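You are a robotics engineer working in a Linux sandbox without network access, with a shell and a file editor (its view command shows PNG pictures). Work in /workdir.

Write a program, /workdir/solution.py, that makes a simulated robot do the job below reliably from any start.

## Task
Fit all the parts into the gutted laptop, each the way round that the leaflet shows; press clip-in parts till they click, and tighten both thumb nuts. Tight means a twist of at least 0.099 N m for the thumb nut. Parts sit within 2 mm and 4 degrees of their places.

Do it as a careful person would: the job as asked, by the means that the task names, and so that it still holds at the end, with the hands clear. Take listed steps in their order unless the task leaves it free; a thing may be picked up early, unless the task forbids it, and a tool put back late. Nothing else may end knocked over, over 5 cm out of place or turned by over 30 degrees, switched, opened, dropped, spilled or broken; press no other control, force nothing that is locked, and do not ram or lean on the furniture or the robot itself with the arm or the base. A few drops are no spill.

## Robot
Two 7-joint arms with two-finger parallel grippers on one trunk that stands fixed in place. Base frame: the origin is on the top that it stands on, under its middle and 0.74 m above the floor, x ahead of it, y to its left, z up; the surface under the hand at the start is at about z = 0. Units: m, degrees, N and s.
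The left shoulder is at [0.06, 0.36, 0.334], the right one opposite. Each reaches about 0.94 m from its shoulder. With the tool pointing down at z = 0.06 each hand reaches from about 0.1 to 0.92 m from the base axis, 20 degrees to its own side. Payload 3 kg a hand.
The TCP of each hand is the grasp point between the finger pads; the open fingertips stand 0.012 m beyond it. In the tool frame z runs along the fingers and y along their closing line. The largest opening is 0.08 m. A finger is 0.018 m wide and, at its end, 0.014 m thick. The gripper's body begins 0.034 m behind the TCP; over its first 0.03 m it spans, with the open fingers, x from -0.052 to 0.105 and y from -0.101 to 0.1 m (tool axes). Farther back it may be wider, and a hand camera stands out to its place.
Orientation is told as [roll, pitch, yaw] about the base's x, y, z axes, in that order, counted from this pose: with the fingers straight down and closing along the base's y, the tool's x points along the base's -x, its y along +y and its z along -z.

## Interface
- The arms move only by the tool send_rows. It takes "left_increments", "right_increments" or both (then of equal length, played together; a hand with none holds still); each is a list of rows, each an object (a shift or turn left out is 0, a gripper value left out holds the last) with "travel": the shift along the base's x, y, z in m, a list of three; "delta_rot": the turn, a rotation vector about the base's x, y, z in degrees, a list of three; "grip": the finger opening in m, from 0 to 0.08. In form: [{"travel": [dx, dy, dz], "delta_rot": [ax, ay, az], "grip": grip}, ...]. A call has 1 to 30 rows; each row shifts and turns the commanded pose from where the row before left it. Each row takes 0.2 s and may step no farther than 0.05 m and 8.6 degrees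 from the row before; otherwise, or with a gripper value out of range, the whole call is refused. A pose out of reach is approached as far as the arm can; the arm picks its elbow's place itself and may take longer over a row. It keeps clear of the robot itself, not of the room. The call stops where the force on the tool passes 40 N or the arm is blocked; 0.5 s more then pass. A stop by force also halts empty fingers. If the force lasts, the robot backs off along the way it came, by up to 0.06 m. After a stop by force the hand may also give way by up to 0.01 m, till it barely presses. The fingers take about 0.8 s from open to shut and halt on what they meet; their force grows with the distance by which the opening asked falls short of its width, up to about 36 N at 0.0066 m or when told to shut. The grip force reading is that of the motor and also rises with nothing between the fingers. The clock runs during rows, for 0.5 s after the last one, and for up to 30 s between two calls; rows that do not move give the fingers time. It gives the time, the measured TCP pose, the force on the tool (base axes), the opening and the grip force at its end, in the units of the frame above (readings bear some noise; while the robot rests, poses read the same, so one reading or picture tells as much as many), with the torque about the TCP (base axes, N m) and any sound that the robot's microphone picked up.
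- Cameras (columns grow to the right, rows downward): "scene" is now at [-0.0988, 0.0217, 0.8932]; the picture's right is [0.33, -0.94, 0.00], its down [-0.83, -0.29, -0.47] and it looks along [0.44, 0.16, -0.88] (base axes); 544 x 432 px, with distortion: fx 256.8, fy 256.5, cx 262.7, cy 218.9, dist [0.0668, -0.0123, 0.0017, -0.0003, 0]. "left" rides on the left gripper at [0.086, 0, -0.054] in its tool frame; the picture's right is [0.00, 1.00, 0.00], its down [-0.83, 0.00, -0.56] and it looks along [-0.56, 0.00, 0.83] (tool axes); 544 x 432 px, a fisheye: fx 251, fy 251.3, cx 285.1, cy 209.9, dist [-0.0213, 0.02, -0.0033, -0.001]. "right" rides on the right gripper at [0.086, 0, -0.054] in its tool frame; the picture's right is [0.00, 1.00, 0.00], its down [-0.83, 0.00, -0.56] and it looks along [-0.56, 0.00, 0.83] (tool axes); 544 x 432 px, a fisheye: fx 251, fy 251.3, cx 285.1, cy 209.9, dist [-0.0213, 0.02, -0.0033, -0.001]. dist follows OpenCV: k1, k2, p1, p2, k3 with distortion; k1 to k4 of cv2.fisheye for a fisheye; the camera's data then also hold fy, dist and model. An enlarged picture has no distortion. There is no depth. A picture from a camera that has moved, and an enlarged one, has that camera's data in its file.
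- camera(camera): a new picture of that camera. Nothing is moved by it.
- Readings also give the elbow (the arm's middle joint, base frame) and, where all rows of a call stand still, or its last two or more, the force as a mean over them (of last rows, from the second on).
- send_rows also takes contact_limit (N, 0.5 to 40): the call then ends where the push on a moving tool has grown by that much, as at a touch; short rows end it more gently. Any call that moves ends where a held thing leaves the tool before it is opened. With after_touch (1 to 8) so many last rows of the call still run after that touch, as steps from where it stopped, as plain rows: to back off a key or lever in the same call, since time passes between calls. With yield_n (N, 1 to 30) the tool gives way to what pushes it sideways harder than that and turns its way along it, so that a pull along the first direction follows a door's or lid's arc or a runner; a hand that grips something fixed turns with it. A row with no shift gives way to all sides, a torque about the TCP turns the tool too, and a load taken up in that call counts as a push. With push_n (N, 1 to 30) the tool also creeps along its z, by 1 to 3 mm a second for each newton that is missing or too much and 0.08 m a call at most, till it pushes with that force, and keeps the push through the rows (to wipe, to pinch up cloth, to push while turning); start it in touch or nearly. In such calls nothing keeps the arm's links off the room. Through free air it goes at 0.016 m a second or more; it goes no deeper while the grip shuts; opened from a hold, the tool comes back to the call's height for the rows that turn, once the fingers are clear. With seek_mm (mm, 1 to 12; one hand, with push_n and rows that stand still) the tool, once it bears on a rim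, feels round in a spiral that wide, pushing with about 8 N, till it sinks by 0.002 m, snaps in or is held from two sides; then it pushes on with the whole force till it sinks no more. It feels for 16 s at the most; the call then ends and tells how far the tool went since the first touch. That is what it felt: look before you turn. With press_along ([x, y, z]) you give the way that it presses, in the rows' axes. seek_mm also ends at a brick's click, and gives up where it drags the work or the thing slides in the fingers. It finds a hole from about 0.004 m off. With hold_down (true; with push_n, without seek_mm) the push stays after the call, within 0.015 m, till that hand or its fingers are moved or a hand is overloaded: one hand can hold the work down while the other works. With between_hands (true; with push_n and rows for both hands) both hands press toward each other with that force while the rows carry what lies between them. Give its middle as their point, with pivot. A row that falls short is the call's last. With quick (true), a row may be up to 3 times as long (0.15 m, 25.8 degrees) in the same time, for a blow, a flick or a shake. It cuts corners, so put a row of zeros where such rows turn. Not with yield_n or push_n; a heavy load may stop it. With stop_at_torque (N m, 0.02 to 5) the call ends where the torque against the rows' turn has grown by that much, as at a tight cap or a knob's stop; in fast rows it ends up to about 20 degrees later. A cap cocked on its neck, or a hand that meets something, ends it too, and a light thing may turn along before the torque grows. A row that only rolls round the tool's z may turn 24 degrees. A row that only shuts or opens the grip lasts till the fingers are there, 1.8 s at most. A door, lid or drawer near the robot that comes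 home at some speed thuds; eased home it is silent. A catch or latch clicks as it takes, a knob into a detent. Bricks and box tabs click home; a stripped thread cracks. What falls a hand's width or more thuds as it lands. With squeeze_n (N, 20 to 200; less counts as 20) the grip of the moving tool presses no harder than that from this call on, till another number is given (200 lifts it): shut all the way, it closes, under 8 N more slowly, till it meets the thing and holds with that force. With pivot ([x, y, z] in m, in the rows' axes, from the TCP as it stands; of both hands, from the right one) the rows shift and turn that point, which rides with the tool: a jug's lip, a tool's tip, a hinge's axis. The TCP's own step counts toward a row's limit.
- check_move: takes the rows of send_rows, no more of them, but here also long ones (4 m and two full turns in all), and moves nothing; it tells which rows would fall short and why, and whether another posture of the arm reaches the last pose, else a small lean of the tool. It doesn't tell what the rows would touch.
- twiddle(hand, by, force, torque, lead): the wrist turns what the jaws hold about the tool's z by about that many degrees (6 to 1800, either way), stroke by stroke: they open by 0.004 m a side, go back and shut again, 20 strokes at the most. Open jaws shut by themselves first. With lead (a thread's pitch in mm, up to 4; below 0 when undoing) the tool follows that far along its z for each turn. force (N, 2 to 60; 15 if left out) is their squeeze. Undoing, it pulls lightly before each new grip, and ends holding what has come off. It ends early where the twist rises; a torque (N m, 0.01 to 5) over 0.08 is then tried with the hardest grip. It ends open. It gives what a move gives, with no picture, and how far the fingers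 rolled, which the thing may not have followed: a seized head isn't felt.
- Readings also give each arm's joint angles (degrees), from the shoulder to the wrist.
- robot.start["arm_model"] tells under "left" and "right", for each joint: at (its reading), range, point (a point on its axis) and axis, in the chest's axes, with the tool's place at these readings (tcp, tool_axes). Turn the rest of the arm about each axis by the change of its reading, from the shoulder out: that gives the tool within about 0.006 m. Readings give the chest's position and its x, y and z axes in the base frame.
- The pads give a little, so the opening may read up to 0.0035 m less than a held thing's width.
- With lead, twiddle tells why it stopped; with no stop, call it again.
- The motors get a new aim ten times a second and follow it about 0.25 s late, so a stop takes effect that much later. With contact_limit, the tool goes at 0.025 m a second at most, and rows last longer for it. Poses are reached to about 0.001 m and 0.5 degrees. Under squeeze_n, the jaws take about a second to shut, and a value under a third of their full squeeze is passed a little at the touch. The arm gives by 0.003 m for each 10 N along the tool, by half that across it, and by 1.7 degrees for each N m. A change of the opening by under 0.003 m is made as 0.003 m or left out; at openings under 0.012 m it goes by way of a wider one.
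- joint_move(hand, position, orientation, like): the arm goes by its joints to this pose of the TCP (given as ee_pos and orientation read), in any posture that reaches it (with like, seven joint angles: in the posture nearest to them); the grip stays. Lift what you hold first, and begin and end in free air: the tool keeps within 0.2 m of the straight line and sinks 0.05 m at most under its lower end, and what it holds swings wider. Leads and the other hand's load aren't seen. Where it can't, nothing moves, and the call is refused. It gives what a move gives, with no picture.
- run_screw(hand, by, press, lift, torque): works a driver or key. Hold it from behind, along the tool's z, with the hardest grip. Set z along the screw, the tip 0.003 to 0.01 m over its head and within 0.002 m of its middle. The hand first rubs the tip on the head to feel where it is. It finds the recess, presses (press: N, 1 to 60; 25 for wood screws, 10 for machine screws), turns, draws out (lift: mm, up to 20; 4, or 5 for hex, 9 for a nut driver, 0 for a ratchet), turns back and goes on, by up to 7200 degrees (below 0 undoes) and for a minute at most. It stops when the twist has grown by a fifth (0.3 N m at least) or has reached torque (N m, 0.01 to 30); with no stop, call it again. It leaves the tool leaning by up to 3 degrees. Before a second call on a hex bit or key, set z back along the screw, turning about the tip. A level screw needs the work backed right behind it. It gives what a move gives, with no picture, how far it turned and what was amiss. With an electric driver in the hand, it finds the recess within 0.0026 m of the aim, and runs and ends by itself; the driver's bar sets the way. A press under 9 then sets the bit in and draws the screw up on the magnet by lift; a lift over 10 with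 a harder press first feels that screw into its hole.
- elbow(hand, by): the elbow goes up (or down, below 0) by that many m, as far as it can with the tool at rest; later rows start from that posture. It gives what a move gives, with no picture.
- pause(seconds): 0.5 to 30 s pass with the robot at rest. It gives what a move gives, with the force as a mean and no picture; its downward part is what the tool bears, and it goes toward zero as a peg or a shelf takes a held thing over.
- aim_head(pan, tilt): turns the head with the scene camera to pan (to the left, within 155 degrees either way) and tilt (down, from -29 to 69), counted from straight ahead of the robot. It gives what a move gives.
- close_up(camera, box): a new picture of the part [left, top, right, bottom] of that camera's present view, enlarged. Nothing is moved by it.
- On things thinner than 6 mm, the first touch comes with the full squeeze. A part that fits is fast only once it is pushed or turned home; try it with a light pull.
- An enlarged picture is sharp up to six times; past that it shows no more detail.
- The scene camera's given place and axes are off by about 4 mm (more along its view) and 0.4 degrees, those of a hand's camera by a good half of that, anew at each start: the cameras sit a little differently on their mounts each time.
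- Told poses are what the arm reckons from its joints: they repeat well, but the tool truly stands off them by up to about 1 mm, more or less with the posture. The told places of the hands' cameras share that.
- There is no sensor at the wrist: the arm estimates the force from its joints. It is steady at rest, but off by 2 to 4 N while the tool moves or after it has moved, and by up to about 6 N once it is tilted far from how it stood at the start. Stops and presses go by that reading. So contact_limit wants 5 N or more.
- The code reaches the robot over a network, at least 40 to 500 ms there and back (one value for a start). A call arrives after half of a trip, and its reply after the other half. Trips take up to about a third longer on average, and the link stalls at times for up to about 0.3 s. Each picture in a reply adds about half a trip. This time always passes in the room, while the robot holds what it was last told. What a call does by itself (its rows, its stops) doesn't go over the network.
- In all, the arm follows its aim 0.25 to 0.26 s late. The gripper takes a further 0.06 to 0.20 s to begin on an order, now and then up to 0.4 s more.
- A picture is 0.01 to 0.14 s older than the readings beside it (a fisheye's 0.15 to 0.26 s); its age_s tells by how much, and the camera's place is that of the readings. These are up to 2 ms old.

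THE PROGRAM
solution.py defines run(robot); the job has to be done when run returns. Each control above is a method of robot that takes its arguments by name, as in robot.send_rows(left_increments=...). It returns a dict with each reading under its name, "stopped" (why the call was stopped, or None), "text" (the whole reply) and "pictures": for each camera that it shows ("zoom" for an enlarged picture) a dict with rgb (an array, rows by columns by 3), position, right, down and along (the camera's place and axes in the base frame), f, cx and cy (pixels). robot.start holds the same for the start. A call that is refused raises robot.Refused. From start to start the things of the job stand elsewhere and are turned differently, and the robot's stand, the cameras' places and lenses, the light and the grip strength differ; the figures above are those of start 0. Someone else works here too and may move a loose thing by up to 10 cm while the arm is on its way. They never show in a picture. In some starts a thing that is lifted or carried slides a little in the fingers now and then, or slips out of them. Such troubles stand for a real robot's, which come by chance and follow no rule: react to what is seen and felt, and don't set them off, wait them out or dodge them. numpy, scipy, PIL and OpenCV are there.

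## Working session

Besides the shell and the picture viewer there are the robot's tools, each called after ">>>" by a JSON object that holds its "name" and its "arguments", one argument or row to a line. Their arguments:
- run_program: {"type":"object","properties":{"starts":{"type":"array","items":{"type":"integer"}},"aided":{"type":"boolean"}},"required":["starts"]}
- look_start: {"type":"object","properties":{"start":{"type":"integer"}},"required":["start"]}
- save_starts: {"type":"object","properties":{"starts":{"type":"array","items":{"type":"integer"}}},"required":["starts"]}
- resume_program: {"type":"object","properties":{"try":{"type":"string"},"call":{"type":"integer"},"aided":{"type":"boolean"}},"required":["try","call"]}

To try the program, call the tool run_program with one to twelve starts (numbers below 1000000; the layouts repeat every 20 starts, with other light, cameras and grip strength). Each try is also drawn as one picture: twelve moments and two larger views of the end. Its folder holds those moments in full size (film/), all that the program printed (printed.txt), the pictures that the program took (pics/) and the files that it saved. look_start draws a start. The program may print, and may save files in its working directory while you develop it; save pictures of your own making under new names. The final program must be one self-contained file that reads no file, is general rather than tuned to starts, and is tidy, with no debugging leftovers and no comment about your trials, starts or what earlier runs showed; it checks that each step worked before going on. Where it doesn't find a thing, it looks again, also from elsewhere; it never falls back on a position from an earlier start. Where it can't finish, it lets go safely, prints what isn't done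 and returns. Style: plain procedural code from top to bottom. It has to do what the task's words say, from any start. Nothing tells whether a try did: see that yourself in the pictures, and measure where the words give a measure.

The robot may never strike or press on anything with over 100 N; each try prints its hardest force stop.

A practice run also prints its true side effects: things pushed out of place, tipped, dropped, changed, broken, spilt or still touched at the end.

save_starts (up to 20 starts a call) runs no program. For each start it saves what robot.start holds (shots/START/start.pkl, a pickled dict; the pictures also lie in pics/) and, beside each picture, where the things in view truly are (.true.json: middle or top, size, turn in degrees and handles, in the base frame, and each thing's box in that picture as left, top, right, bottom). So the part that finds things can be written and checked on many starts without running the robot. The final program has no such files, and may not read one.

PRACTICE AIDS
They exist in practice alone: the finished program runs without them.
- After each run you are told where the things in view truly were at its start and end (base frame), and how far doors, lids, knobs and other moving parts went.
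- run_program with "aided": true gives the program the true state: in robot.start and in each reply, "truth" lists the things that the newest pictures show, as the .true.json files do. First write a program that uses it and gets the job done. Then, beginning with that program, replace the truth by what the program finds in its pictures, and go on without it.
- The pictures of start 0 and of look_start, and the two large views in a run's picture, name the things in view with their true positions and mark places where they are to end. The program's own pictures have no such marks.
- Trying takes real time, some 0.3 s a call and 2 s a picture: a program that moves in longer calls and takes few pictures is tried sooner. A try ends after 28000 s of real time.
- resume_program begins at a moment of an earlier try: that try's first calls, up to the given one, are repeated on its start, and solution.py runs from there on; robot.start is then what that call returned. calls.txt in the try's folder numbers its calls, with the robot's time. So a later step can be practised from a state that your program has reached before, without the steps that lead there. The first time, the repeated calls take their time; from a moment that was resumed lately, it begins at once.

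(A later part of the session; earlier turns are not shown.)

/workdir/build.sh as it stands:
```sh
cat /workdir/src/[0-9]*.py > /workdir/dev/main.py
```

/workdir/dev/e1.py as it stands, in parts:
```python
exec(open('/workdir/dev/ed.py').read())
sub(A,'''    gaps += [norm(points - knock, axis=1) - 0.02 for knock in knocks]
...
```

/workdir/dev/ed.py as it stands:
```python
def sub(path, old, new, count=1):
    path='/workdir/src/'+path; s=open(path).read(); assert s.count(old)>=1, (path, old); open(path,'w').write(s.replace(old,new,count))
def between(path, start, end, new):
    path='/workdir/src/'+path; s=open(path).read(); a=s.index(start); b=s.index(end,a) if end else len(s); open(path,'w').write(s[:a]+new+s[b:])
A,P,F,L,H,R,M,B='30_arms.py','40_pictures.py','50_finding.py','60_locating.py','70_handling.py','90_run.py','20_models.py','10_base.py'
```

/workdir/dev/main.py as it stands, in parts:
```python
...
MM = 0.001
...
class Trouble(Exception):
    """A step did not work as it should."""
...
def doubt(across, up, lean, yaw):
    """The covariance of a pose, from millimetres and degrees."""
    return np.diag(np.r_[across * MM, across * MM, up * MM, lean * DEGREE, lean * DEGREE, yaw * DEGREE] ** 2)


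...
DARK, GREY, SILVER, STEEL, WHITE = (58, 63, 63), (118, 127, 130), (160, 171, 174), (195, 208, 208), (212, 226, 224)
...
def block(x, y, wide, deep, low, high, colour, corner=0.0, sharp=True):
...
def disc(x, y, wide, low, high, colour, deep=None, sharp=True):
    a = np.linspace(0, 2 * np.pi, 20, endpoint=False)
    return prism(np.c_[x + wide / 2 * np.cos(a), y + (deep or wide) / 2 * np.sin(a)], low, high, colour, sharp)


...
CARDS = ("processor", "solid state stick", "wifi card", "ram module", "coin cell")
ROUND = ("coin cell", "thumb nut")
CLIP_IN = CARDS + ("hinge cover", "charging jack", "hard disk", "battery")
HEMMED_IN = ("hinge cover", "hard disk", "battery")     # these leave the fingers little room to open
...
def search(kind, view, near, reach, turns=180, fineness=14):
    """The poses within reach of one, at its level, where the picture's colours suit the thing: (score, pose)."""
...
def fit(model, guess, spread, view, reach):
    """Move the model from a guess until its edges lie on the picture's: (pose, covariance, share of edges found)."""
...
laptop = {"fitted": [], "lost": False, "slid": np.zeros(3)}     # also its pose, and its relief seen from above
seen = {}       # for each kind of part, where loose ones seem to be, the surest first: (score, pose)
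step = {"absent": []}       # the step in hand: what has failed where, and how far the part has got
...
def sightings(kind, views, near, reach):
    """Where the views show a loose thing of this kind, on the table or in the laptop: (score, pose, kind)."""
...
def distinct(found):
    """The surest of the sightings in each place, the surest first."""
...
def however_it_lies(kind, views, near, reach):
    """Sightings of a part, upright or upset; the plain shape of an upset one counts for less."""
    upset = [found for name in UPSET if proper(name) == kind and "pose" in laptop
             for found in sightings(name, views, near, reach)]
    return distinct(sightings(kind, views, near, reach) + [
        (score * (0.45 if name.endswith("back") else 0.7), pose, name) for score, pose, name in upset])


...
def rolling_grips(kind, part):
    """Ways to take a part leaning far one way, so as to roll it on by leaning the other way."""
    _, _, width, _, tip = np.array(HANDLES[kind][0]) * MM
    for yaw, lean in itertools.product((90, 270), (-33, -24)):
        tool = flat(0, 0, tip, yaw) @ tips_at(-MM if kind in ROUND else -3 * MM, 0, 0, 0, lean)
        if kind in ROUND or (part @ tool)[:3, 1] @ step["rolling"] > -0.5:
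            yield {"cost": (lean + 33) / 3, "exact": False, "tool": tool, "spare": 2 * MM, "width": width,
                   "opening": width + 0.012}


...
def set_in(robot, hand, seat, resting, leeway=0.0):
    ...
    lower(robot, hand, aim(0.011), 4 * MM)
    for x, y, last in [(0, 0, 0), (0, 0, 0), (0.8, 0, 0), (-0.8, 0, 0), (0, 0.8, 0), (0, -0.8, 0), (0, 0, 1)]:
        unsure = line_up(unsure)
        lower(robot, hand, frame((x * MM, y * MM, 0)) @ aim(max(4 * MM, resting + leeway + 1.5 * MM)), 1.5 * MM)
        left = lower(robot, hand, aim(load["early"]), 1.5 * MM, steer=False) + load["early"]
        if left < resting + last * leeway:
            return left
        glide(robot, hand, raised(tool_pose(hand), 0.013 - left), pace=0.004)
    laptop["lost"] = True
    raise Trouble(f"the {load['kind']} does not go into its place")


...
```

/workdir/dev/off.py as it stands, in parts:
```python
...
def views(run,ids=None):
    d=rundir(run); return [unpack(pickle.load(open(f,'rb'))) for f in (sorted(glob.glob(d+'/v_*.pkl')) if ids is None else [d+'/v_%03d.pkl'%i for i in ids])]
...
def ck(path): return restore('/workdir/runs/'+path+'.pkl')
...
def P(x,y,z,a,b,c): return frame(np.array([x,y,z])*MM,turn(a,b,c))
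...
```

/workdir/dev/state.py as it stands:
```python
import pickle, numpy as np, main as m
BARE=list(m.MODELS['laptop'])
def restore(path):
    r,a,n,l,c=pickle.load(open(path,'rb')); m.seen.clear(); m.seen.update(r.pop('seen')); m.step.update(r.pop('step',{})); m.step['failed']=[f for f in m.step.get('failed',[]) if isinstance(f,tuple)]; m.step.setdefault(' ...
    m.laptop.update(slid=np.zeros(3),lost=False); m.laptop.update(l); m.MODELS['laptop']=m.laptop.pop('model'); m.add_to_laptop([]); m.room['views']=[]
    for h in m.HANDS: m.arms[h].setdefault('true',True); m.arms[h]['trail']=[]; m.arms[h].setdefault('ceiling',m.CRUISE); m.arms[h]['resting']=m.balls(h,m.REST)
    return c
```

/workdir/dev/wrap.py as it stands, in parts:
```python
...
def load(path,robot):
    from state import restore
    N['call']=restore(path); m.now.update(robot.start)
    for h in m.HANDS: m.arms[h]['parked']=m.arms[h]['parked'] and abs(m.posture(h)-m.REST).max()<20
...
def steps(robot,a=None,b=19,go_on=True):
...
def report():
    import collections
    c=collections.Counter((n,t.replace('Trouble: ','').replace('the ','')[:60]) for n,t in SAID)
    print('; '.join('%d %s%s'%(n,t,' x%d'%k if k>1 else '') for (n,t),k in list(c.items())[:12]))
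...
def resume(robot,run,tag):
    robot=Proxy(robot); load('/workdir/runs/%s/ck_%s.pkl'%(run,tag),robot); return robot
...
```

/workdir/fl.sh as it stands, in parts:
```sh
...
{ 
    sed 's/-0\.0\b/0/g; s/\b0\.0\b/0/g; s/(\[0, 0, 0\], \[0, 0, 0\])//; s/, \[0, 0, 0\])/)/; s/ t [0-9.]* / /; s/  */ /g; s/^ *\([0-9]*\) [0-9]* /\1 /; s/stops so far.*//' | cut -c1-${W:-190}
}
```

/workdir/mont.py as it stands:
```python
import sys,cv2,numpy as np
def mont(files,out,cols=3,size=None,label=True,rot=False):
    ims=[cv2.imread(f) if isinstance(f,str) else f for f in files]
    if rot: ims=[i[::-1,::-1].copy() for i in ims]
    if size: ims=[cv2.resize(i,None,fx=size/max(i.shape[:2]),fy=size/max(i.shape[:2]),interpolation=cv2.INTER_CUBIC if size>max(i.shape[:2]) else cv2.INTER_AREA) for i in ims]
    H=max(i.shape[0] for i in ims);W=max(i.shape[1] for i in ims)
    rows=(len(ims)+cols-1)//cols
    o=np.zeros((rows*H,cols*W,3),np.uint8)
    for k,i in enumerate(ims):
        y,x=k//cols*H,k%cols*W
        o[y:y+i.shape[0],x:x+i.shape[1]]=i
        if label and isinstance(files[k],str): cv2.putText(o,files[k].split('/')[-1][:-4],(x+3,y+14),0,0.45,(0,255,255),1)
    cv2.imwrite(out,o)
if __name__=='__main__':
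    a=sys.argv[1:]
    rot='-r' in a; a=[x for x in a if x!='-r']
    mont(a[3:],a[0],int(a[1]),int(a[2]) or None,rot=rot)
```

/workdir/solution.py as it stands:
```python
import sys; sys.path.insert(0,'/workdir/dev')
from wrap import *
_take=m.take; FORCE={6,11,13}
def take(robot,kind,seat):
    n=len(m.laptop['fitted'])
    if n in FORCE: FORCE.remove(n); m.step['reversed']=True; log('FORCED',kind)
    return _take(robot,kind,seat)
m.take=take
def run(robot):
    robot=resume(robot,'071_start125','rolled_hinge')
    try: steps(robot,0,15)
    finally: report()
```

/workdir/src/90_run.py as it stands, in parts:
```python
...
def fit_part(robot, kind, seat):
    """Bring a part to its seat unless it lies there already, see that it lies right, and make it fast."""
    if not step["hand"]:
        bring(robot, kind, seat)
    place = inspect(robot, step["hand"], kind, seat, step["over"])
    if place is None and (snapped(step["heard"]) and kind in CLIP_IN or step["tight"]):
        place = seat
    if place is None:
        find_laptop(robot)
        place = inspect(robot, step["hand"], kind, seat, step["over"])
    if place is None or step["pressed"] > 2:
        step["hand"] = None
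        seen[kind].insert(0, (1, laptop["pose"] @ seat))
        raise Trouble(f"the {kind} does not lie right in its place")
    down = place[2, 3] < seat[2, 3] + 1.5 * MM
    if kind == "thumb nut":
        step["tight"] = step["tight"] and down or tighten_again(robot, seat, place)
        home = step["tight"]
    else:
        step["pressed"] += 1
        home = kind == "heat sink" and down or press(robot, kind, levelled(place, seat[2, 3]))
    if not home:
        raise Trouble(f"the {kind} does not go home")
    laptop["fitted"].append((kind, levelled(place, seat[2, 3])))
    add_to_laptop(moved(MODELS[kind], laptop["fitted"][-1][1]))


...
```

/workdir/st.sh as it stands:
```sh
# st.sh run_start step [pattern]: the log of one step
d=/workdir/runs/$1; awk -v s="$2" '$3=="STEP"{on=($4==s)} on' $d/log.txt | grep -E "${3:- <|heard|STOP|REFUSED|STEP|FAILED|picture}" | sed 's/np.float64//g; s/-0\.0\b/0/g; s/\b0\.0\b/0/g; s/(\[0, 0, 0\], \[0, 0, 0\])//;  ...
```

View /workdir/o.png

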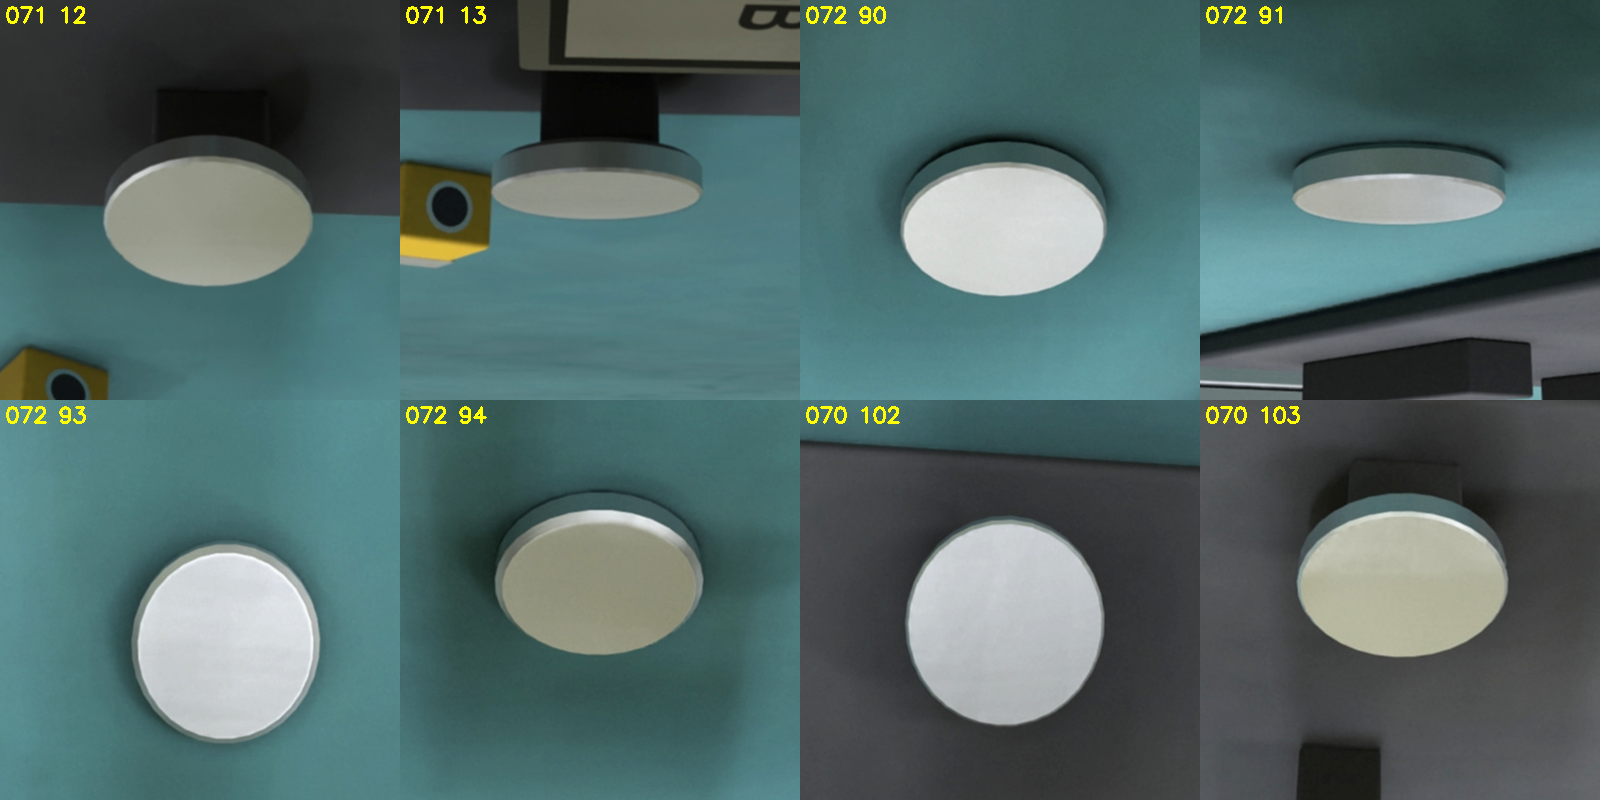

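```bash
cd /workdir && cat > dev/t_u5.py <<'EOF'
from off import *
import re,os
MK={'coin cell':[[disc(0,0,d,3.1,3.1,STEEL)] for d in (17.4,17.8,18.2)],'hinge cover':[[block(0,0,w,d,10.2,10.2,DARK)] for w,d in ((39.6,11.8),(40.2,12.2),(39.8,12.4))]}
res={}
for d in sorted(glob.glob('/workdir/runs/072_*')+glob.glob('/workdir/runs/070_*')+glob.glob('/workdir/runs/069_*')):
    run=os.path.basename(d); kind=None; last=None
    for line in open(d+'/log.txt'):
        w=line.split()
        if len(w)<4: continue
        if w[2]=='STEP': st=int(w[3]); kind=' '.join(w[4:]); loaded=False
        if kind in MK and w[2]=='fit' and w[3]=='pick':
            if not loaded: ck(run+'/ck_done%d'%(st-1)); loaded=True
            n=int(w[5]); pose=P(*map(float,re.findall(r'-?\d+\.\d+',line)[:6]))
            v=dict(views(run,[n])[0],contrary=1); v.pop('backdrop',None)
            s=[fit(mk,pose,doubt(0.3,0.3,0.3,0.5),v,0.5*MM)[2] for mk in MK[kind]]
            if run[:3]=='072': print(run,kind,n,np.round(s,2),w[-1])
            else: res.setdefault(kind,[]).append(s+[n,int(run[-3:])])
for k,v in res.items():
    v=np.array(v); print(k,len(v),np.percentile(v[:,:3],[50,90,100],axis=0).round(2).tolist(),v[v[:,1].argmax()])
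EOF
cd dev && python t_u5.py
```

```text
072_start125 coin cell 91 [0.45 0.46 0.48] 0.76
072_start125 coin cell 94 [0.39 0.48 0.74] 0.90
072_start125 hinge cover 216 [0.04 0.04 0.05] 0.60
072_start125 hinge cover 219 [0.04 0.03 0.21] 0.88
072_start125 hinge cover 233 [0.42 0.43 0.43] 0.86
072_start125 hinge cover 237 [0.38 0.39 0.38] 0.85
072_start125 hinge cover 240 [0.85 0.96 0.59] 0.86
072_start125 hinge cover 268 [0.85 0.97 0.85] 0.88
072_start125 hinge cover 294 [0.88 0.98 0.86] 0.86
072_start125 hinge cover 319 [0.15 0.2  0.21] 0.22
072_start125 hinge cover 322 [0.87 0.97 0.87] 0.81
072_start125 hinge cover 348 [0.86 0.97 0.86] 0.88
072_start125 hinge cover 375 [0.85 0.96 0.85] 0.88
072_start125 hinge cover 401 [0.87 0.97 0.85] 0.84
072_start125 hinge cover 425 [0.86 0.97 0.85] 0.86
072_start125 hinge cover 450 [0.56 0.98 0.86] 0.93
coin cell 28 [[0.09, 0.09, 0.21], [0.15, 0.17, 0.38], [0.36, 0.44, 0.66]] [  0.36350319   0.44441804   0.65893196 109.         112.        ]
hinge cover 71 [[0.09, 0.08, 0.09], [0.14, 0.15, 0.2], [0.51, 0.52, 0.53]] [  0.51226986   0.51502314   0.526398   211.         123.        ]
```

```bash
cd /workdir && cat > /tmp/e4.py <<'EOF'
exec(open('/workdir/dev/ed.py').read())
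sub(H,'(90, 270), (-33, -24)','(90, 270), (-29, -24)')
sub(H,'"cost": (lean + 33) / 3','"cost": (lean + 29) / 2')
sub(L,'''    return distinct(sightings(kind, views, near, reach) + [
        (score * (0.45 if name.endswith("back") else 0.7), pose, name) for score, pose, name in upset])''','''    weight = 0.45 if kind in CARDS else 0.7
    return distinct(sightings(kind, views, near, reach) + [(weight * score, *rest) for score, *rest in upset])''')
sub(M,'''CLIP_IN = CARDS + ("hinge cover", "charging jack", "hard disk", "battery")''','''BLOCKS = ("hinge cover", "charging jack")               # these look much the same from any side
CLIP_IN = CARDS + BLOCKS + ("hard disk", "battery")''')
sub(H,'''    laptop["lost"] = True
    raise Trouble(f"the {load['kind']} does not go into its place")''','''    laptop["lost"], step["reversed"] = True, load["kind"] in BLOCKS
    raise Trouble(f"the {load['kind']} does not go into its place")''')
sub(R,'''        step["hand"] = None
        seen[kind]''','''        step.update(hand=None, reversed=kind in BLOCKS and place is not None)
        seen[kind]''')
EOF
python /tmp/e4.py && sh build.sh && for r in 070_start135 070_start126; do grep -E "CHECKPOINT|STOP|SAY" runs/$r/log.txt | grep -B2 -A3 -m1 "left the tool" | cut -c1-150; done; grep -E "CHECKPOINT|STOP" runs/070_start126/log.txt | sed -n '/done9/,/done11/p' | cut -c1-120 | head; grep -E "CHECKPOINT (done12|done13)" runs/072_start125/log.txt
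```

```text
 316   437 CHECKPOINT picked2 call 316
 374   477 CHECKPOINT done2 call 374
 403   492 send l  ([8.4, -0.2, 30.8], [-0.0, -0.0, -0.0]) t 766.6 (156.3 -177.3 69.8) [-0.1, 15.1, -1.5] F [-0.2, 0.6, 0.1] gap 0.0 gf 24.4 STOP stop
 403   492 SAY Trouble: the left hand was stopped: stopped in row 4 (left hand): the held thing left the tool; the commanded pose is now the measured 
 413   502 SAY Looking all over the table for the wifi card.
 451   537 SAY Looking all over the table for the wifi card.
 828   701 CHECKPOINT done9 call 828
 857   719 CHECKPOINT picked10 call 857
 862   722 send l  ([-38.2, 0.8, -37.7], [0.0, -0.1, -0.3]) t 1305.4 (455.2 -32.6 46.0) [0.1, 46.2, -0.2] F [1.3, -0.7, 2.5] gap 0.0 gf 0.0 STOP stopp
 862   722 SAY Trouble: the left hand was stopped: stopped in row 4 (left hand): the held thing left the tool; the commanded pose is now the measured 
 888   734 CHECKPOINT picked10 call 888
 945   845 SAY Trouble: the thumb nut does not go home.
 828   701 CHECKPOINT done9 call 828
 857   719 CHECKPOINT picked10 call 857
 862   722 send l  ([-38.2, 0.8, -37.7], [0.0, -0.1, -0.3]) t 1305.4 (455.2 -32.6 46.0) [0.1, 46.2, -0.2] F [1.3, -0.7, 
 888   734 CHECKPOINT picked10 call 888
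1152  1196 twid l {'by': 720.0, 'lead': 0.8, 'torque': 0.125}  t 2453.0 (405.7 231.8 40.3) [-0.6, 0.4, 100.4] F [0.4, 0.
1155  1205 CHECKPOINT done10 call 1155
1185  1225 CHECKPOINT picked11 call 1185
1214  1363 twid r {'by': 720.0, 'lead': 0.8, 'torque': 0.125}  t 2764.0 (345.7 230.6 39.6) [1.4, 1.7, -155.5] F [0.0, -1
1215  1370 twid r {'by': 120, 'lead': 0.8, 'torque': 0.15625, 'force': 36}  t 2776.1 (345.6 230.9 39.5) [1.0, 1.7, -161.
1222  1373 CHECKPOINT done11 call 1222
1959  1203 CHECKPOINT done12 call 1959
3274  1969 CHECKPOINT done13 call 3274
```

```bash
cd /workdir && cat > exp3.py <<'EOF'
import sys; sys.path.insert(0,'/workdir/dev')
from wrap import *
CASES=[(766.6,'070_start135','done2',4,403),(1305.4,'070_start126','done9',12,862),(None,'072_start125','done12',15,1959)]
def run(robot):
    t=robot.start['time_s']
    _,r,c,to,n=next(k for k in CASES if k[0] is None or abs(k[0]-t)<3)
    robot=resume(robot,r,c); N['call']=n
    if r[:3]=='072':
        _take=m.take; once=[1]
        def take(robot,kind,seat):
            if once: once.pop(); m.step['reversed']=True
            return _take(robot,kind,seat)
        m.take=take
    try: steps(robot,None,to)
    finally: report()
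EOF
cp exp3.py solution.py
```

```text
(no output)
```

>>> {"name": "resume_program", "arguments": {
  "try": "070_start135",
  "call": 403
}}

```text
start 135: the program ran to its end; ended at 989 s after 87 calls; force stops 3, the hardest at 50 N; side effects: none; picture: runs/073_start135/film.png
truly, at the start (base frame, m): gutted laptop middle [0.282, 0.206, 0.009], turned -91.0 degrees; heat sink middle [0.331, 0.481, 0.009], turned -95.0 degrees; port board middle [0.303, -0.131, 0.005], turned -106.0 degrees; laptop speaker middle [0.463, -0.188, 0.005], turned -49.0 degrees; laptop speaker middle [0.337, -0.037, 0.005], turned 159.0 degrees; processor middle [0.147, -0.118, 0.015], turned -92.0 degrees; ram module middle [0.144, -0.044, 0.016], turned -92.0 degrees; ram module middle [0.206, -0.045, 0.016], turned -92.0 degrees; solid state stick middle [0.205, -0.143, 0.016], turned -92.0 degrees; wifi card middle [0.146, -0.178, 0.016], turned -92.0 degrees; coin cell middle [0.199, -0.215, 0.016], turned -92.0 degrees; thumb nut middle [0.512, -0.096, 0.005], turned -5.0 degrees; charging jack middle [-0.062, 0.09, 0.006], turned 42.0 degrees; hinge cover middle [0.403, -0.151, 0.005], turned 105.0 degrees; hinge cover middle [0.29, -0.267, 0.005], turned -138.0 degrees; slim hard disk middle [0.428, -0.063, 0.004], turned -100.0 degrees
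truly, at the end (base frame, m): gutted laptop middle [0.282, 0.206, 0.009], turned -91.0 degrees; main board middle [0.315, 0.173, 0.022], turned -91.0 degrees; heat sink middle [0.331, 0.481, 0.009], turned -95.0 degrees; cooling fan middle [0.378, 0.694, 0.005], turned 7.0 degrees; port board middle [0.303, -0.131, 0.005], turned -106.0 degrees; laptop speaker middle [0.463, -0.188, 0.005], turned -49.0 degrees; laptop speaker middle [0.337, -0.037, 0.005], turned 159.0 degrees; processor middle [0.333, 0.241, 0.019], turned -91.0 degrees; ram module middle [0.144, -0.044, 0.016], turned -92.0 degrees; ram module middle [0.206, -0.045, 0.016], turned -92.0 degrees; solid state stick middle [0.276, 0.23, 0.02], turned -91.0 degrees; wifi card middle [0.158, -0.177, 0.014], turned -92.0 degrees; coin cell middle [0.199, -0.215, 0.016], turned -92.0 degrees; thumb nut middle [0.512, -0.096, 0.005], turned -5.0 degrees; thumb nut middle [0.009, 0.175, 0.005], turned 88.0 degrees; charging jack middle [-0.062, 0.09, 0.006], turned 42.0 degrees
FAILED 13 hinge cover
FAILED 14 charging jack
13 Looking with other hand: left arm was stopped: stopped (left x2; 13 Looking with other hand: right hand has no clear way to its  x2; 13 Looking all over table for hinge cover. x10; 13 hinge cover is not where it was.; 13 Looking with other hand: right arm was stopped: stopped (rig; 13 Looking with other hand: room is not as it was measured, and x15; 13 Part of table is not seen: room is not as it was measured, a x54; 13 left camera does not see table. x9; 14 Looking with other hand: room is not as it was measured, and x16; 14 Looking all over table for charging jack. x10; 14 Part of table is not seen: room is not as it was measured, a x60; 14 left camera does not see table. x10
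```

>>> {"name": "resume_program", "arguments": {
  "try": "070_start126",
  "call": 862
}}

```text
start 126: the program ran to its end; ended at 3231 s after 974 calls; force stops 2, the hardest at 42 N; side effects: none; picture: runs/074_start126/film.png
truly, at the start (base frame, m): gutted laptop middle [0.331, 0.196, 0.009], turned -90.0 degrees; main board middle [0.375, 0.692, 0.015], turned 93.0 degrees; heat sink middle [0.413, 0.459, 0.009], turned -99.0 degrees; cooling fan middle [0.401, 0.6, 0.005], turned -94.0 degrees; port board middle [0.532, -0.238, 0.005], turned -174.0 degrees; laptop speaker middle [0.42, -0.232, 0.005], turned -46.0 degrees; laptop speaker middle [0.646, -0.005, 0.005], turned 156.0 degrees; processor middle [0.266, -0.12, 0.015], turned -94.0 degrees; ram module middle [0.265, -0.046, 0.016], turned -94.0 degrees; ram module middle [0.327, -0.05, 0.016], turned -94.0 degrees; solid state stick middle [0.322, -0.148, 0.016], turned -94.0 degrees; wifi card middle [0.262, -0.18, 0.016], turned -94.0 degrees; coin cell middle [0.313, -0.22, 0.016], turned -94.0 degrees; thumb nut middle [0.574, 0.012, 0.005], turned -36.0 degrees; charging jack middle [0.643, -0.085, 0.006], turned -124.0 degrees; hinge cover middle [0.118, -0.064, 0.005], turned -41.0 degrees
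truly, at the end (base frame, m): gutted laptop middle [0.331, 0.196, 0.009], turned -90.0 degrees; main board middle [0.365, 0.164, 0.022], turned -90.0 degrees; heat sink middle [0.389, 0.283, 0.02], turned -90.0 degrees; cooling fan middle [0.384, 0.319, 0.015], turned -90.0 degrees; port board middle [0.53, -0.236, 0.005], turned -173.0 degrees; laptop speaker middle [0.42, -0.232, 0.005], turned -46.0 degrees; laptop speaker middle [0.646, -0.005, 0.005], turned 156.0 degrees; ram module middle [0.342, 0.126, 0.02], turned -90.0 degrees; ram module middle [0.392, 0.126, 0.02], turned -90.0 degrees; solid state stick middle [0.325, 0.22, 0.02], turned -90.0 degrees; wifi card middle [0.394, 0.075, 0.02], turned -89.0 degrees; thumb nut middle [0.574, 0.012, 0.005], turned -36.0 degrees; thumb nut middle [0.426, 0.018, 0.005], turned 73.0 degrees; charging jack middle [0.404, 0.038, 0.016], turned -90.0 degrees; hinge cover middle [0.118, -0.064, 0.005], turned -41.0 degrees; hinge cover middle [0.535, -0.029, 0.005], turned -1.0 degrees
FAILED 13 hinge cover
13 hinge cover is not where it was. x7; 13 Looking all over table for hinge cover. x3; 13 hinge cover has slid too far in fingers.; 13 laptop is not where it was.; 13 hinge cover does not go into its place.; 14 Looking with other hand: left arm was stopped: stopped (left x2; 14 Looking with other hand: right hand has no clear way to its  x2; 14 Looking all over table for charging jack. x4; 14 charging jack is not where it was. x3; 14 charging jack on its side is not where it was.
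```

>>> {"name": "resume_program", "arguments": {
  "try": "072_start125",
  "call": 1959
}}

```text
start 125: the program ran to its end; ended at 4456 s after 942 calls; force stops 3, the hardest at 40 N; side effects: none; picture: runs/075_start125/film.png
truly, at the start (base frame, m): gutted laptop middle [0.359, 0.304, 0.009], turned -89.0 degrees; main board middle [0.268, 0.786, 0.009], turned -8.0 degrees; heat sink middle [0.411, 0.62, 0.009], turned -107.0 degrees; cooling fan middle [0.449, 0.771, 0.005], turned 24.0 degrees; port board middle [0.503, -0.081, 0.005], turned 82.0 degrees; laptop speaker middle [0.569, 0.282, 0.005], turned -108.0 degrees; laptop speaker middle [0.459, -0.183, 0.005], turned 147.0 degrees; processor middle [0.251, -0.015, 0.015], turned -93.0 degrees; ram module middle [0.25, 0.06, 0.016], turned -93.0 degrees; ram module middle [0.312, 0.056, 0.016], turned -93.0 degrees; solid state stick middle [0.308, -0.042, 0.016], turned -93.0 degrees; wifi card middle [0.248, -0.074, 0.016], turned -93.0 degrees; coin cell middle [0.299, -0.114, 0.016], turned -93.0 degrees; thumb nut middle [0.171, 0.015, 0.005], turned -130.0 degrees; charging jack middle [0.273, -0.175, 0.006], turned 55.0 degrees; hinge cover middle [0.089, 0.133, 0.005], turned -48.0 degrees
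truly, at the end (base frame, m): gutted laptop middle [0.359, 0.316, 0.009], turned -89.0 degrees; main board middle [0.393, 0.285, 0.022], turned -89.0 degrees; heat sink middle [0.414, 0.404, 0.019], turned -89.0 degrees; cooling fan middle [0.41, 0.44, 0.015], turned -89.0 degrees; port board middle [0.349, 0.453, 0.017], turned -89.0 degrees; laptop speaker middle [0.569, 0.282, 0.005], turned -108.0 degrees; laptop speaker middle [0.459, -0.183, 0.005], turned 147.0 degrees; processor middle [0.407, 0.353, 0.019], turned -89.0 degrees; ram module middle [0.37, 0.246, 0.02], turned -89.0 degrees; ram module middle [0.42, 0.247, 0.02], turned -89.0 degrees; solid state stick middle [0.352, 0.34, 0.02], turned -89.0 degrees; wifi card middle [0.423, 0.196, 0.02], turned -89.0 degrees; charging jack middle [0.435, 0.16, 0.016], turned -89.0 degrees; hinge cover middle [0.454, 0.255, 0.019], turned -89.0 degrees; hinge cover middle [0.387, 0.027, 0.005], turned -180.0 degrees; slim hard disk middle [0.59, -0.007, 0.004], turned -154.0 degrees
FAILED 13 hinge cover
13 laptop is not where it was.; 13 hinge cover does not go home. x3; 13 hinge cover does not lie right in its place.; 13 right hand fell short of its aim. x3; 13 hinge cover has slid too far in fingers. x2
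```

```bash
cd /workdir && head -2 runs/073_start135/log.txt | cut -c1-150; W=170 sh st.sh 075_start125 13 ' <(locate|roll_over|set_in|press|screw|clear_place|inspect|pick|lay|best_plan)|heard|STOP|STEP|SAY|FORCED' | head -60
```

```text
1959   185 STEP 13 hinge cover
1960   186 join l  1.0 t 764.6 (369.7 -88.0 213.6) [0.2, 11.3, -14.8] F [0.0, 1.4, 0.5] gap 0.0 gf 25.0  
1959 STEP 13 hinge cover
1967 <locate ('hinge cover', '(88.22 134.35 -0.03 | -0.01 -0.00 -47.96)')
1967 <best_plan (3.0, 'right', 132, '(0.00 0.06 16.76 | 180.00 24.00 -90.00)', False, 56)
1967 <best_plan None
1969 <best_plan (2.0, 'right', -135, '(0.00 0.06 16.76 | 180.00 24.00 -90.00)', False, 56)
1989 <pick (-0.05 0.11 -0.01 | -0.07 0.08 0.05)
2004 <roll_over hinge cover
2010 <locate ('hinge cover on its side', '(384.60 55.89 -0.12 | -0.00 0.00 -136.73)')
2010 <best_plan (3.5, 'left', -137, '(0.00 0.06 16.76 | 180.00 24.00 -90.00)', False, 56)
2010 <best_plan None
2012 <best_plan (0.2, 'left', -135, '(0.00 0.06 16.76 | 180.00 24.00 -90.00)', False, 56)
2034 <pick (0.61 0.61 -0.37 | 0.03 -0.00 0.18)
2048 <roll_over hinge cover on its side
2050 <locate ('hinge cover', '(442.50 52.15 -0.72 | 0.05 0.00 -135.37)')
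2050 <best_plan (0.3, 'left', -135, '(-0.00 6.50 18.40 | 180.00 0.00 -90.00)', True, 56)
2050 <best_plan None
2069 <pick (-0.83 0.07 -0.60 | 0.15 0.24 -0.04)
2072 <set_in TROUBLE the laptop is not where it was
2072 SAY Trouble: the laptop is not where it was.
2083 <lay_down 
2091 <locate ('hinge cover', '(442.78 51.66 -0.71 | 0.05 -0.00 -135.17)')
2091 <best_plan (0.5, 'left', 45, '(0.00 6.50 18.40 | 180.00 0.00 90.00)', True, 56)
2091 <best_plan None
2111 <pick (-0.15 0.29 -0.11 | -0.05 0.05 -0.13)
2197 <set_in 7.3
2204 <inspect (1.12 -0.18 2.34 | 0.08 0.14 -0.55)
2204 <best_plan (0.1, 'left', -89, '(-0.00 0.00 22.90 | 180.00 0.00 180.00)', None, 0)
2225 <press False
2225 SAY Trouble: the hinge cover does not go home.
2234 <inspect False
2248 <inspect (-0.39 -0.45 2.03 | 0.06 0.03 -0.18)
2248 <best_plan (0.1, 'left', -89, '(-0.00 -0.00 22.90 | -180.00 0.00 -120.00)', None, 0)
2267 send l ([-0.4, 0.1, -0.5]) (466.3 261.8 41.1) [0.1, -0.2, -28.8] F [-0.2, -1.2, -0.2] gap 0.0063 gf 0 STOP stopped in row 3 (left hand): the force on the tool passed
2269 <press False
2269 SAY Trouble: the hinge cover does not go home.
2278 <inspect (-0.42 -0.17 2.03 | -0.01 0.01 -0.05)
2278 <best_plan (0.3, 'left', -89, '(0.00 -0.00 22.90 | 180.00 0.00 -60.00)', None, 0)
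2298 <press False
2298 SAY Trouble: the hinge cover does not go home.
2303 <inspect (-0.30 1.65 1.99 | 1.84 0.30 -0.21)
2303 SAY Trouble: the hinge cover does not lie right in its place.
2305 <locate ('hinge cover', '(484.22 369.76 -0.64 | -0.00 0.00 -91.14)')
2305 <best_plan None
2305 <best_plan (1.8, 'left', -91, '(0.00 1.41 16.10 | -180.00 15.00 -90.00)', False, 56)
2307 <clear_place (388.00 108.00 -0.70 | 0.00 0.00 0.00)
2325 <pick (-0.39 0.04 -0.00 | 0.09 -0.11 0.03)
2338 <lay_down 
2343 <locate ('hinge cover on its side', '(389.44 106.47 -1.41 | 7.67 2.22 -179.52)')
2343 <best_plan (33.8, 'left', -180, '(0.00 0.06 16.76 | 180.00 24.00 -90.00)', False, 56)
2343 <best_plan (0.4, 'left', -180, '(-0.00 0.00 14.20 | 180.00 0.00 180.00)', False, 22)
2345 <clear_place (444.00 80.00 -0.70 | 0.00 0.00 45.00)
2367 <pick (0.12 0.93 -0.96 | 0.02 -0.21 0.18)
2379 <lay_down 
2382 <locate ('hinge cover on its side', '(445.14 80.27 -0.70 | 0.02 0.00 -134.92)')
2382 <best_plan (2.7, 'left', -135, '(0.00 0.06 16.76 | 180.00 24.00 -90.00)', False, 56)
2382 <best_plan None
2384 <best_plan (0.4, 'left', 180, '(0.00 0.06 16.76 | 180.00 24.00 -90.00)', False, 56)
2404 <pick (0.18 0.04 -0.73 | 0.16 -0.34 0.01)
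2418 <roll_over hinge cover on its side
2423 <locate ('hinge cover', '(388.67 25.42 -0.65 | 0.04 0.01 178.64)')
```

```bash
cd /workdir && awk '$1>=1812 && $1<=1836' runs/072_start125/log.txt | grep -v "picture" | sed 's/stops so far.*//; s/np.float64//g' | cut -c1-230; awk '$1>=2069 && $1<=2088' runs/075_start125/log.txt | grep -E "fit|find_laptop" | cut -c1-200
```

```text
1812   975 send r  ([0.0, 0.0, -1.5], [0.0, -0.0, -0.0]) t 2802.3 (377.7 340.0 44.4) [0.3, 0.2, 1.5] F [1.1, -1.5, 3.2] gap 0.015 gf 18.8  
1813   975 send r  ([0.0, 0.0, -1.5], [-0.0, 0.0, -0.0]) t 2803.5 (377.7 340.0 44.4) [0.4, 0.2, 1.5] F [0.0, -3.5, 7.1] gap 0.015 gf 18.7  
1814   976 send r  ([0.0, 0.0, -1.5], [0.0, 0.0, 0.0]) t 2804.8 (377.8 340.2 44.4) [0.4, 0.2, 1.5] F [-0.4, -4.5, 8.8] gap 0.015 gf 19.2  
1815   977 send r  ([0.0, 0.0, 3.1], [0, 0, 0]) t 2805.8 (377.7 340.2 44.4) [0.4, 0.2, 1.4] F [3.5, -0.7, 3.3] gap 0.015 gf 19.5  
1815   977 <set_in 14.4s 4.7
1816   979 send r  ([0.0, 0.0, 0.0], [0, 0, -90]) t 2808.7 (377.8 339.9 43.5) [0.4, 0.1, -76.3] F [3.1, 0.6, 2.1] gap 0.0148 gf 18.7  right hand out of reach, approached as far as the arm can: row 9 (row 9: joint 7 at its end (1 i
1817  1009 twid r {'by': 720.0, 'lead': 0.8, 'torque': 0.125}  t 2864.2 (378.0 339.4 40.1) [-0.6, 0.0, 103.0] F [-0.5, 0.8, 0.9] gap 0.0251 gf 0.0  
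1818  1062 twid r {'by': 720.0, 'lead': 0.8, 'torque': 0.125}  t 2944.2 (377.3 344.5 42.1) [-0.4, 0.0, 109.2] F [-7.8, -3.6, 2.9] gap 0.0783 gf 0.0  
1819  1094 twid r {'by': 720.0, 'lead': 0.8, 'torque': 0.125}  t 2994.5 (390.6 350.9 44.0) [-0.4, 0.0, 109.0] F [-0.4, 1.0, 1.1] gap 0.0249 gf 0.0  
1820  1112 twid r {'by': 720.0, 'lead': 0.8, 'torque': 0.125}  t 3025.7 (392.4 350.9 42.7) [-0.2, 0.1, 116.5] F [-0.6, -1.3, 0.4] gap 0.0249 gf 0.1 STOP the twist at the wrist rose to the torque asked for 
1821  1119 twid r {'by': 120, 'lead': 0.8, 'torque': 0.15625, 'force': 36}  t 3037.7 (392.7 350.6 42.5) [-0.1, 0.1, 110.0] F [-0.2, -0.9, 1.6] gap 0.0245 gf 0.0 STOP the twist at the wrist rose to the torque asked for 
1822  1120 send r  ([0.0, 0.0, 18.0], [0.0, -0.0, 0.0]) t 3039.2 (392.5 350.8 60.5) [-0.1, 0.1, 110.0] F [0.9, -1.4, 0.3] gap 0.0245 gf 0.1  
1822  1120 <screw_down 143.0s True
1823  1120 send r  ([-0.0, 0.0, 9.5], [0.0, -0.0, 0.0]) t 3040.2 (392.4 350.6 69.7) [-0.1, 0.1, 110.0] F [-0.7, -0.4, -0.3] gap 0.0245 gf 0.1  
1824  1120 join r  2.0 t 3041.8 (332.1 379.2 99.9) [0.0, 0.0, 140.2] F [0.9, 0.0, 0.5] gap 0.0245 gf 0.1  
1825  1121 send r  ([0.0, 0.0, 0.0], [0, 0, 0]) t 3043.2 (333.2 379.2 100.1) [0.0, 0.0, 140.1] F [-0.4, -0.9, 0.8] gap 0.0597 gf 0.0  
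1826  1121    fit measure_laptop v 208 (358.64 304.41 0.17 | 0.17 0.10 -89.05) d (-0.03 -0.08 0.11 | 0.00 0.01 -0.08) ±(0.21 0.21 0.31 | 0.14 0.13 0.14) share 0.10
1826  1122    fit measure_laptop v 208 (359.31 303.00 -0.03 | 0.16 0.09 -88.14) d (1.40 0.57 -0.09 | -0.00 0.00 0.83) ±(0.20 0.19 0.30 | 0.14 0.13 0.12) share 0.12
1826  1122    fit measure_laptop v 208 (359.35 302.94 -0.10 | 0.16 0.09 -88.10) d (0.06 0.04 -0.08 | -0.00 0.00 0.04) ±(0.19 0.18 0.30 | 0.14 0.13 0.11) share 0.13
1826  1122 <inspect TROUBLE the laptop is not where it was
1826  1122 <fit_part TROUBLE the laptop is not where it was
1826  1122 SAY Trouble: the laptop is not where it was.
1827  1122 join r  2.0 t 3045.6 (504.5 213.4 236.4) [0.1, -0.3, 116.3] F [0.4, -0.9, 0.8] gap 0.0597 gf 0.1  
1828  1123 join r  0.0 t 3047.3 (555.7 -13.8 373.9) [0.0, -0.2, 92.5] F [-0.4, 0.5, 1.5] gap 0.0597 gf 0.0  
1829  1123 join r  0.0 t 3049.1 (486.1 -224.9 509.6) [-0.1, 0.1, 68.7] F [0.5, -0.2, 2.1] gap 0.0597 gf 0.0  
1830  1123 join r  1.0 t 3050.6 (295.6 -359.5 645.7) [0.0, -0.1, 44.9] F [1.4, 1.3, 0.9] gap 0.0597 gf 0.1  
1831  1124 join l  0.0 t 3052.7 (371.9 301.9 360.3) [0.0, 0.1, -10.6] F [-0.4, -0.7, -0.6] gap 0.0597 gf 0.1  
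1832  1125    fit find_laptop v 209 (374.09 312.10 -0.89 | 0.01 0.06 -89.48) d (0.82 -1.79 -0.89 | 0.01 0.06 -0.51) ±(0.26 0.20 0.61 | 0.26 0.24 0.10) share 0.77
1832  1125    fit find_laptop v 209 (374.11 312.08 -1.02 | 0.03 0.10 -89.48) d (0.02 0.02 -0.14 | 0.01 0.05 0.00) ±(0.26 0.20 0.60 | 0.26 0.24 0.10) share 0.76
1833  1126 join l  0.0 t 3055.5 (424.0 304.0 149.9) [0.1, 0.1, -8.7] F [-1.6, -0.4, -0.6] gap 0.0597 gf 0.0  
1834  1126    fit measure_laptop v 210 (373.95 312.33 0.10 | 0.13 0.18 -89.23) d (-0.25 -0.15 1.13 | 0.11 0.08 0.25) ±(0.16 0.13 0.26 | 0.16 0.11 0.07) share 0.79
1834  1126 <find_laptop 4.5s (373.95 312.33 0.10 | 0.13 0.18 -89.23)
1835  1127 join l  1.0 t 3058.8 (296.2 360.3 646.1) [-0.1, -0.1, -44.8] F [-0.6, 0.4, -0.8] gap 0.0597 gf 0.1  
1836  1127 join r  1.0 t 3060.4 (493.6 -239.7 509.3) [-0.1, 0.1, 29.9] F [0.1, -0.5, 1.0] gap 0.0597 gf 0.1  
2069   819    fit best_of v 11 (442.94 52.57 52.53 | -0.24 0.15 -135.36) d (-0.03 0.29 0.33 | -0.16 0.16 -0.07) ±(0.30 0.12 0.09 | 0.27 0.29 0.32) share 0.97
2069   819    fit best_of v 11 (442.86 52.66 52.64 | -0.40 0.25 -135.26) d (-0.03 0.17 0.44 | -0.32 0.26 0.02) ±(0.71 0.18 0.14 | 0.41 0.72 0.81) share 0.97
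2069   819    fit best_of v 11 (442.94 52.58 52.54 | -0.45 0.26 -135.26) d (-0.03 0.28 0.35 | -0.37 0.26 0.03) ±(0.69 1.51 1.11 | 3.17 0.71 0.81) share 0.97
2071   821    fit best_of v 12 (478.80 257.65 52.03 | 0.03 0.06 -89.17) d (-0.01 0.32 0.27 | -0.29 -0.03 0.02) ±(0.30 0.12 0.09 | 0.28 0.30 0.32) share 0.89
2071   821    fit best_of v 12 (478.71 257.68 52.11 | -0.27 0.11 -89.12) d (-0.04 0.23 0.35 | -0.59 0.02 0.06) ±(0.70 0.18 0.14 | 0.42 0.78 0.88) share 0.89
2071   821    fit best_of v 12 (478.56 257.64 52.18 | -1.34 -0.06 -89.27) d (0.00 0.08 0.43 | -1.66 -0.15 -0.08) ±(0.71 1.54 1.10 | 2.98 0.73 0.86) share 0.89
2072   822    fit measure_laptop v 13 (372.81 313.62 -0.34 | -0.01 0.09 -89.10) d (-0.25 -0.69 -0.15 | -0.01 0.00 0.07) ±(0.19 0.23 0.30 | 0.14 0.14 0.15) share 0.10
2072   822    fit measure_laptop v 13 (372.47 317.00 -0.10 | 0.01 0.09 -88.85) d (-3.64 -0.98 0.08 | 0.00 0.00 0.32) ±(0.13 0.19 0.24 | 0.14 0.12 0.14) share 0.17
2072   822    fit measure_laptop v 13 (372.47 317.01 -0.08 | 0.01 0.09 -88.86) d (-0.01 -0.00 0.02 | -0.00 0.00 -0.00) ±(0.13 0.18 0.24 | 0.14 0.12 0.13) share 0.17
2072   822 <fit_part TROUBLE the laptop is not where it was
2087   830    fit find_laptop v 14 (358.79 316.00 -1.50 | 0.02 0.05 -88.62) d (1.63 -1.88 -1.50 | 0.02 0.05 0.55) ±(0.24 0.16 0.55 | 0.26 0.23 0.09) share 0.79
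2087   830    fit find_laptop v 14 (358.80 316.00 -1.61 | 0.04 0.10 -88.61) d (0.01 0.01 -0.11 | 0.02 0.04 0.00) ±(0.24 0.16 0.54 | 0.26 0.23 0.09) share 0.78
```

```bash
cd /workdir && cat > dev/t_tw.py <<'EOF'
import glob,re,numpy as np,os,sys
n=0;lim=0
for f in sorted(glob.glob('/workdir/runs/0[67]*/log.txt')):
    L=open(f).read().split('\n'); seq=[]
    for i,l in enumerate(L):
        w=l.split()
        if len(w)>3 and w[2]=='twid':
            if not seq: first=L[i-1]
            p=np.array(re.search(r't [\d.]+ \((.*?)\)',l)[1].split(),float); seq.append((p,float(re.search(r'gap (\S+)',l)[1]),float(re.search(r' t (\S+)',l)[1]),w[0]))
        elif seq:
            n+=1; p0=np.array(re.search(r't [\d.]+ \((.*?)\)',first)[1].split(),float); t0=float(re.search(r' t (\S+)',first)[1])
            drift=max(np.hypot(*(p-p0)[:2]) for p,*_ in seq); at='its end' in first; lim+=at
            if drift>1.8 or max(s[1] for s in seq)>0.03 or at: print(f.split('/')[-2],seq[0][3],'limit' if at else '','drift %.1f'%drift,'gaps',[s[1] for s in seq],'dt',np.diff([t0]+[s[2] for s in seq]).round().tolist())
            seq=[]
print(n,lim)
EOF
python dev/t_tw.py | cut -c1-200 | tail -40; sed -n '/^1818 /p' runs/072_start125/log.txt | cut -c150-600
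```

```text
stops so far: 4, the hardest at 40 N / fingers rolled: 594.0 / strokes: 6Traceback (most recent call last):
  File "/workdir/dev/t_tw.py", line 11, in <module>
    n+=1; p0=np.array(re.search(r't [\d.]+ \((.*?)\)',first)[1].split(),float); t0=float(re.search(r' t (\S+)',first)[1])
                      ~~~~~~~~~~~~~~~~~~~~~~~~~~~~~~~~~~~~~~^^^
TypeError: 'NoneType' object is not subscriptable
```

```bash
cd /workdir && sed -i "s/if not seq: first=L\[i-1\]/if not seq: first=next(x for x in L[i-1::-1] if re.search(r' t [\\\\d.]+ \\\\(',x))/" dev/t_tw.py && python dev/t_tw.py | cut -c1-200 | tail -40
```

```text
Traceback (most recent call last):
  File "/workdir/dev/t_tw.py", line 8, in <module>
    if not seq: first=next(x for x in L[i-1::-1] if re.search(r' t [\d.]+ \(',x))
                      ~~~~^^^^^^^^^^^^^^^^^^^^^^^^^^^^^^^^^^^^^^^^^^^^^^^^^^^^^^^
StopIteration
```

```bash
cd /workdir && sed -i "s/first=next(x for x in L\[i-1::-1\] if re.search(r' t \[\\\\d.\]+ \\\\(',x))/first=next((x for x in L[i-1::-1] if re.search(r' t [\\\\d.]+ \\\\(',x)),l)/" dev/t_tw.py && python dev/t_tw.py | cut -c1-200 | tail -40
```

```text
061_start18 987  drift 2.1 gaps [0.0248, 0.0246, 0.0248, 0.0248, 0.0246, 0.0246] dt [52.0, 49.0, 49.0, 62.0, 22.0, 30.0]
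061_start6 1013  drift 2.7 gaps [0.0251, 0.0249, 0.0441, 0.0249, 0.0248, 0.0245] dt [49.0, 49.0, 58.0, 65.0, 28.0, 19.0]
062_start27 941  drift 4.7 gaps [0.0252, 0.0251, 0.0677, 0.0248] dt [48.0, 49.0, 64.0, 13.0]
062_start27 1002  drift 3.8 gaps [0.0248, 0.0249, 0.0248, 0.0246] dt [48.0, 49.0, 47.0, 12.0]
065_start29 913  drift 8.7 gaps [0.0251, 0.0251, 0.0, 0.0] dt [49.0, 50.0, 87.0, 2.0]
065_start29 947 limit drift 0.8 gaps [0.0249, 0.0249, 0.0244] dt [79.0, 19.0, 12.0]
065_start56 1109  drift 11.6 gaps [0.0, 0.0] dt [32.0, 2.0]
066_start52 975  drift 2.7 gaps [0.0247, 0.0247, 0.0247, 0.0247, 0.0247] dt [49.0, 50.0, 56.0, 42.0, 12.0]
066_start59 912  drift 2.3 gaps [0.0248, 0.0248, 0.0246, 0.0246] dt [50.0, 50.0, 58.0, 17.0]
066_start75 1029  drift 2.0 gaps [0.0248, 0.0248, 0.0248, 0.0248, 0.0246] dt [57.0, 50.0, 58.0, 56.0, 13.0]
068_start107 944  drift 2.1 gaps [0.0248, 0.0248, 0.0248, 0.0248] dt [48.0, 49.0, 46.0, 12.0]
068_start109 1673  drift 2.7 gaps [0.0248, 0.0248, 0.0248, 0.0245] dt [48.0, 49.0, 62.0, 12.0]
068_start111 932  drift 0.8 gaps [0.025, 0.025, 0.025, 0.0448] dt [48.0, 48.0, 28.0, 20.0]
068_start67 989  drift 0.9 gaps [0.0252, 0.0248, 0.0449, 0.0248] dt [48.0, 47.0, 63.0, 12.0]
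069_start113 939  drift 4.7 gaps [0.0248, 0.0248, 0.0245, 0.0798] dt [49.0, 50.0, 47.0, 48.0]
070_start120 902  drift 0.6 gaps [0.0255, 0.0252, 0.0448, 0.0246] dt [48.0, 48.0, 57.0, 12.0]
070_start125 1001  drift 2.5 gaps [0.0249, 0.0249, 0.08, 0.0247] dt [48.0, 48.0, 72.0, 13.0]
070_start126 969  drift 3.3 gaps [0.045, 0.0244] dt [64.0, 8.0]
070_start126 1073  drift 2.1 gaps [0.025, 0.0244] dt [57.0, 8.0]
070_start126 1125  drift 1.9 gaps [0.025, 0.0247, 0.0244] dt [59.0, 8.0, 15.0]
070_start126 1152  drift 2.4 gaps [0.025, 0.0244] dt [49.0, 15.0]
070_start126 1211  drift 2.2 gaps [0.025, 0.025, 0.025, 0.0247, 0.0247] dt [49.0, 50.0, 51.0, 59.0, 12.0]
072_start125 1817 limit drift 18.3 gaps [0.0251, 0.0783, 0.0249, 0.0249, 0.0245] dt [56.0, 80.0, 50.0, 31.0, 12.0]
213 2
```

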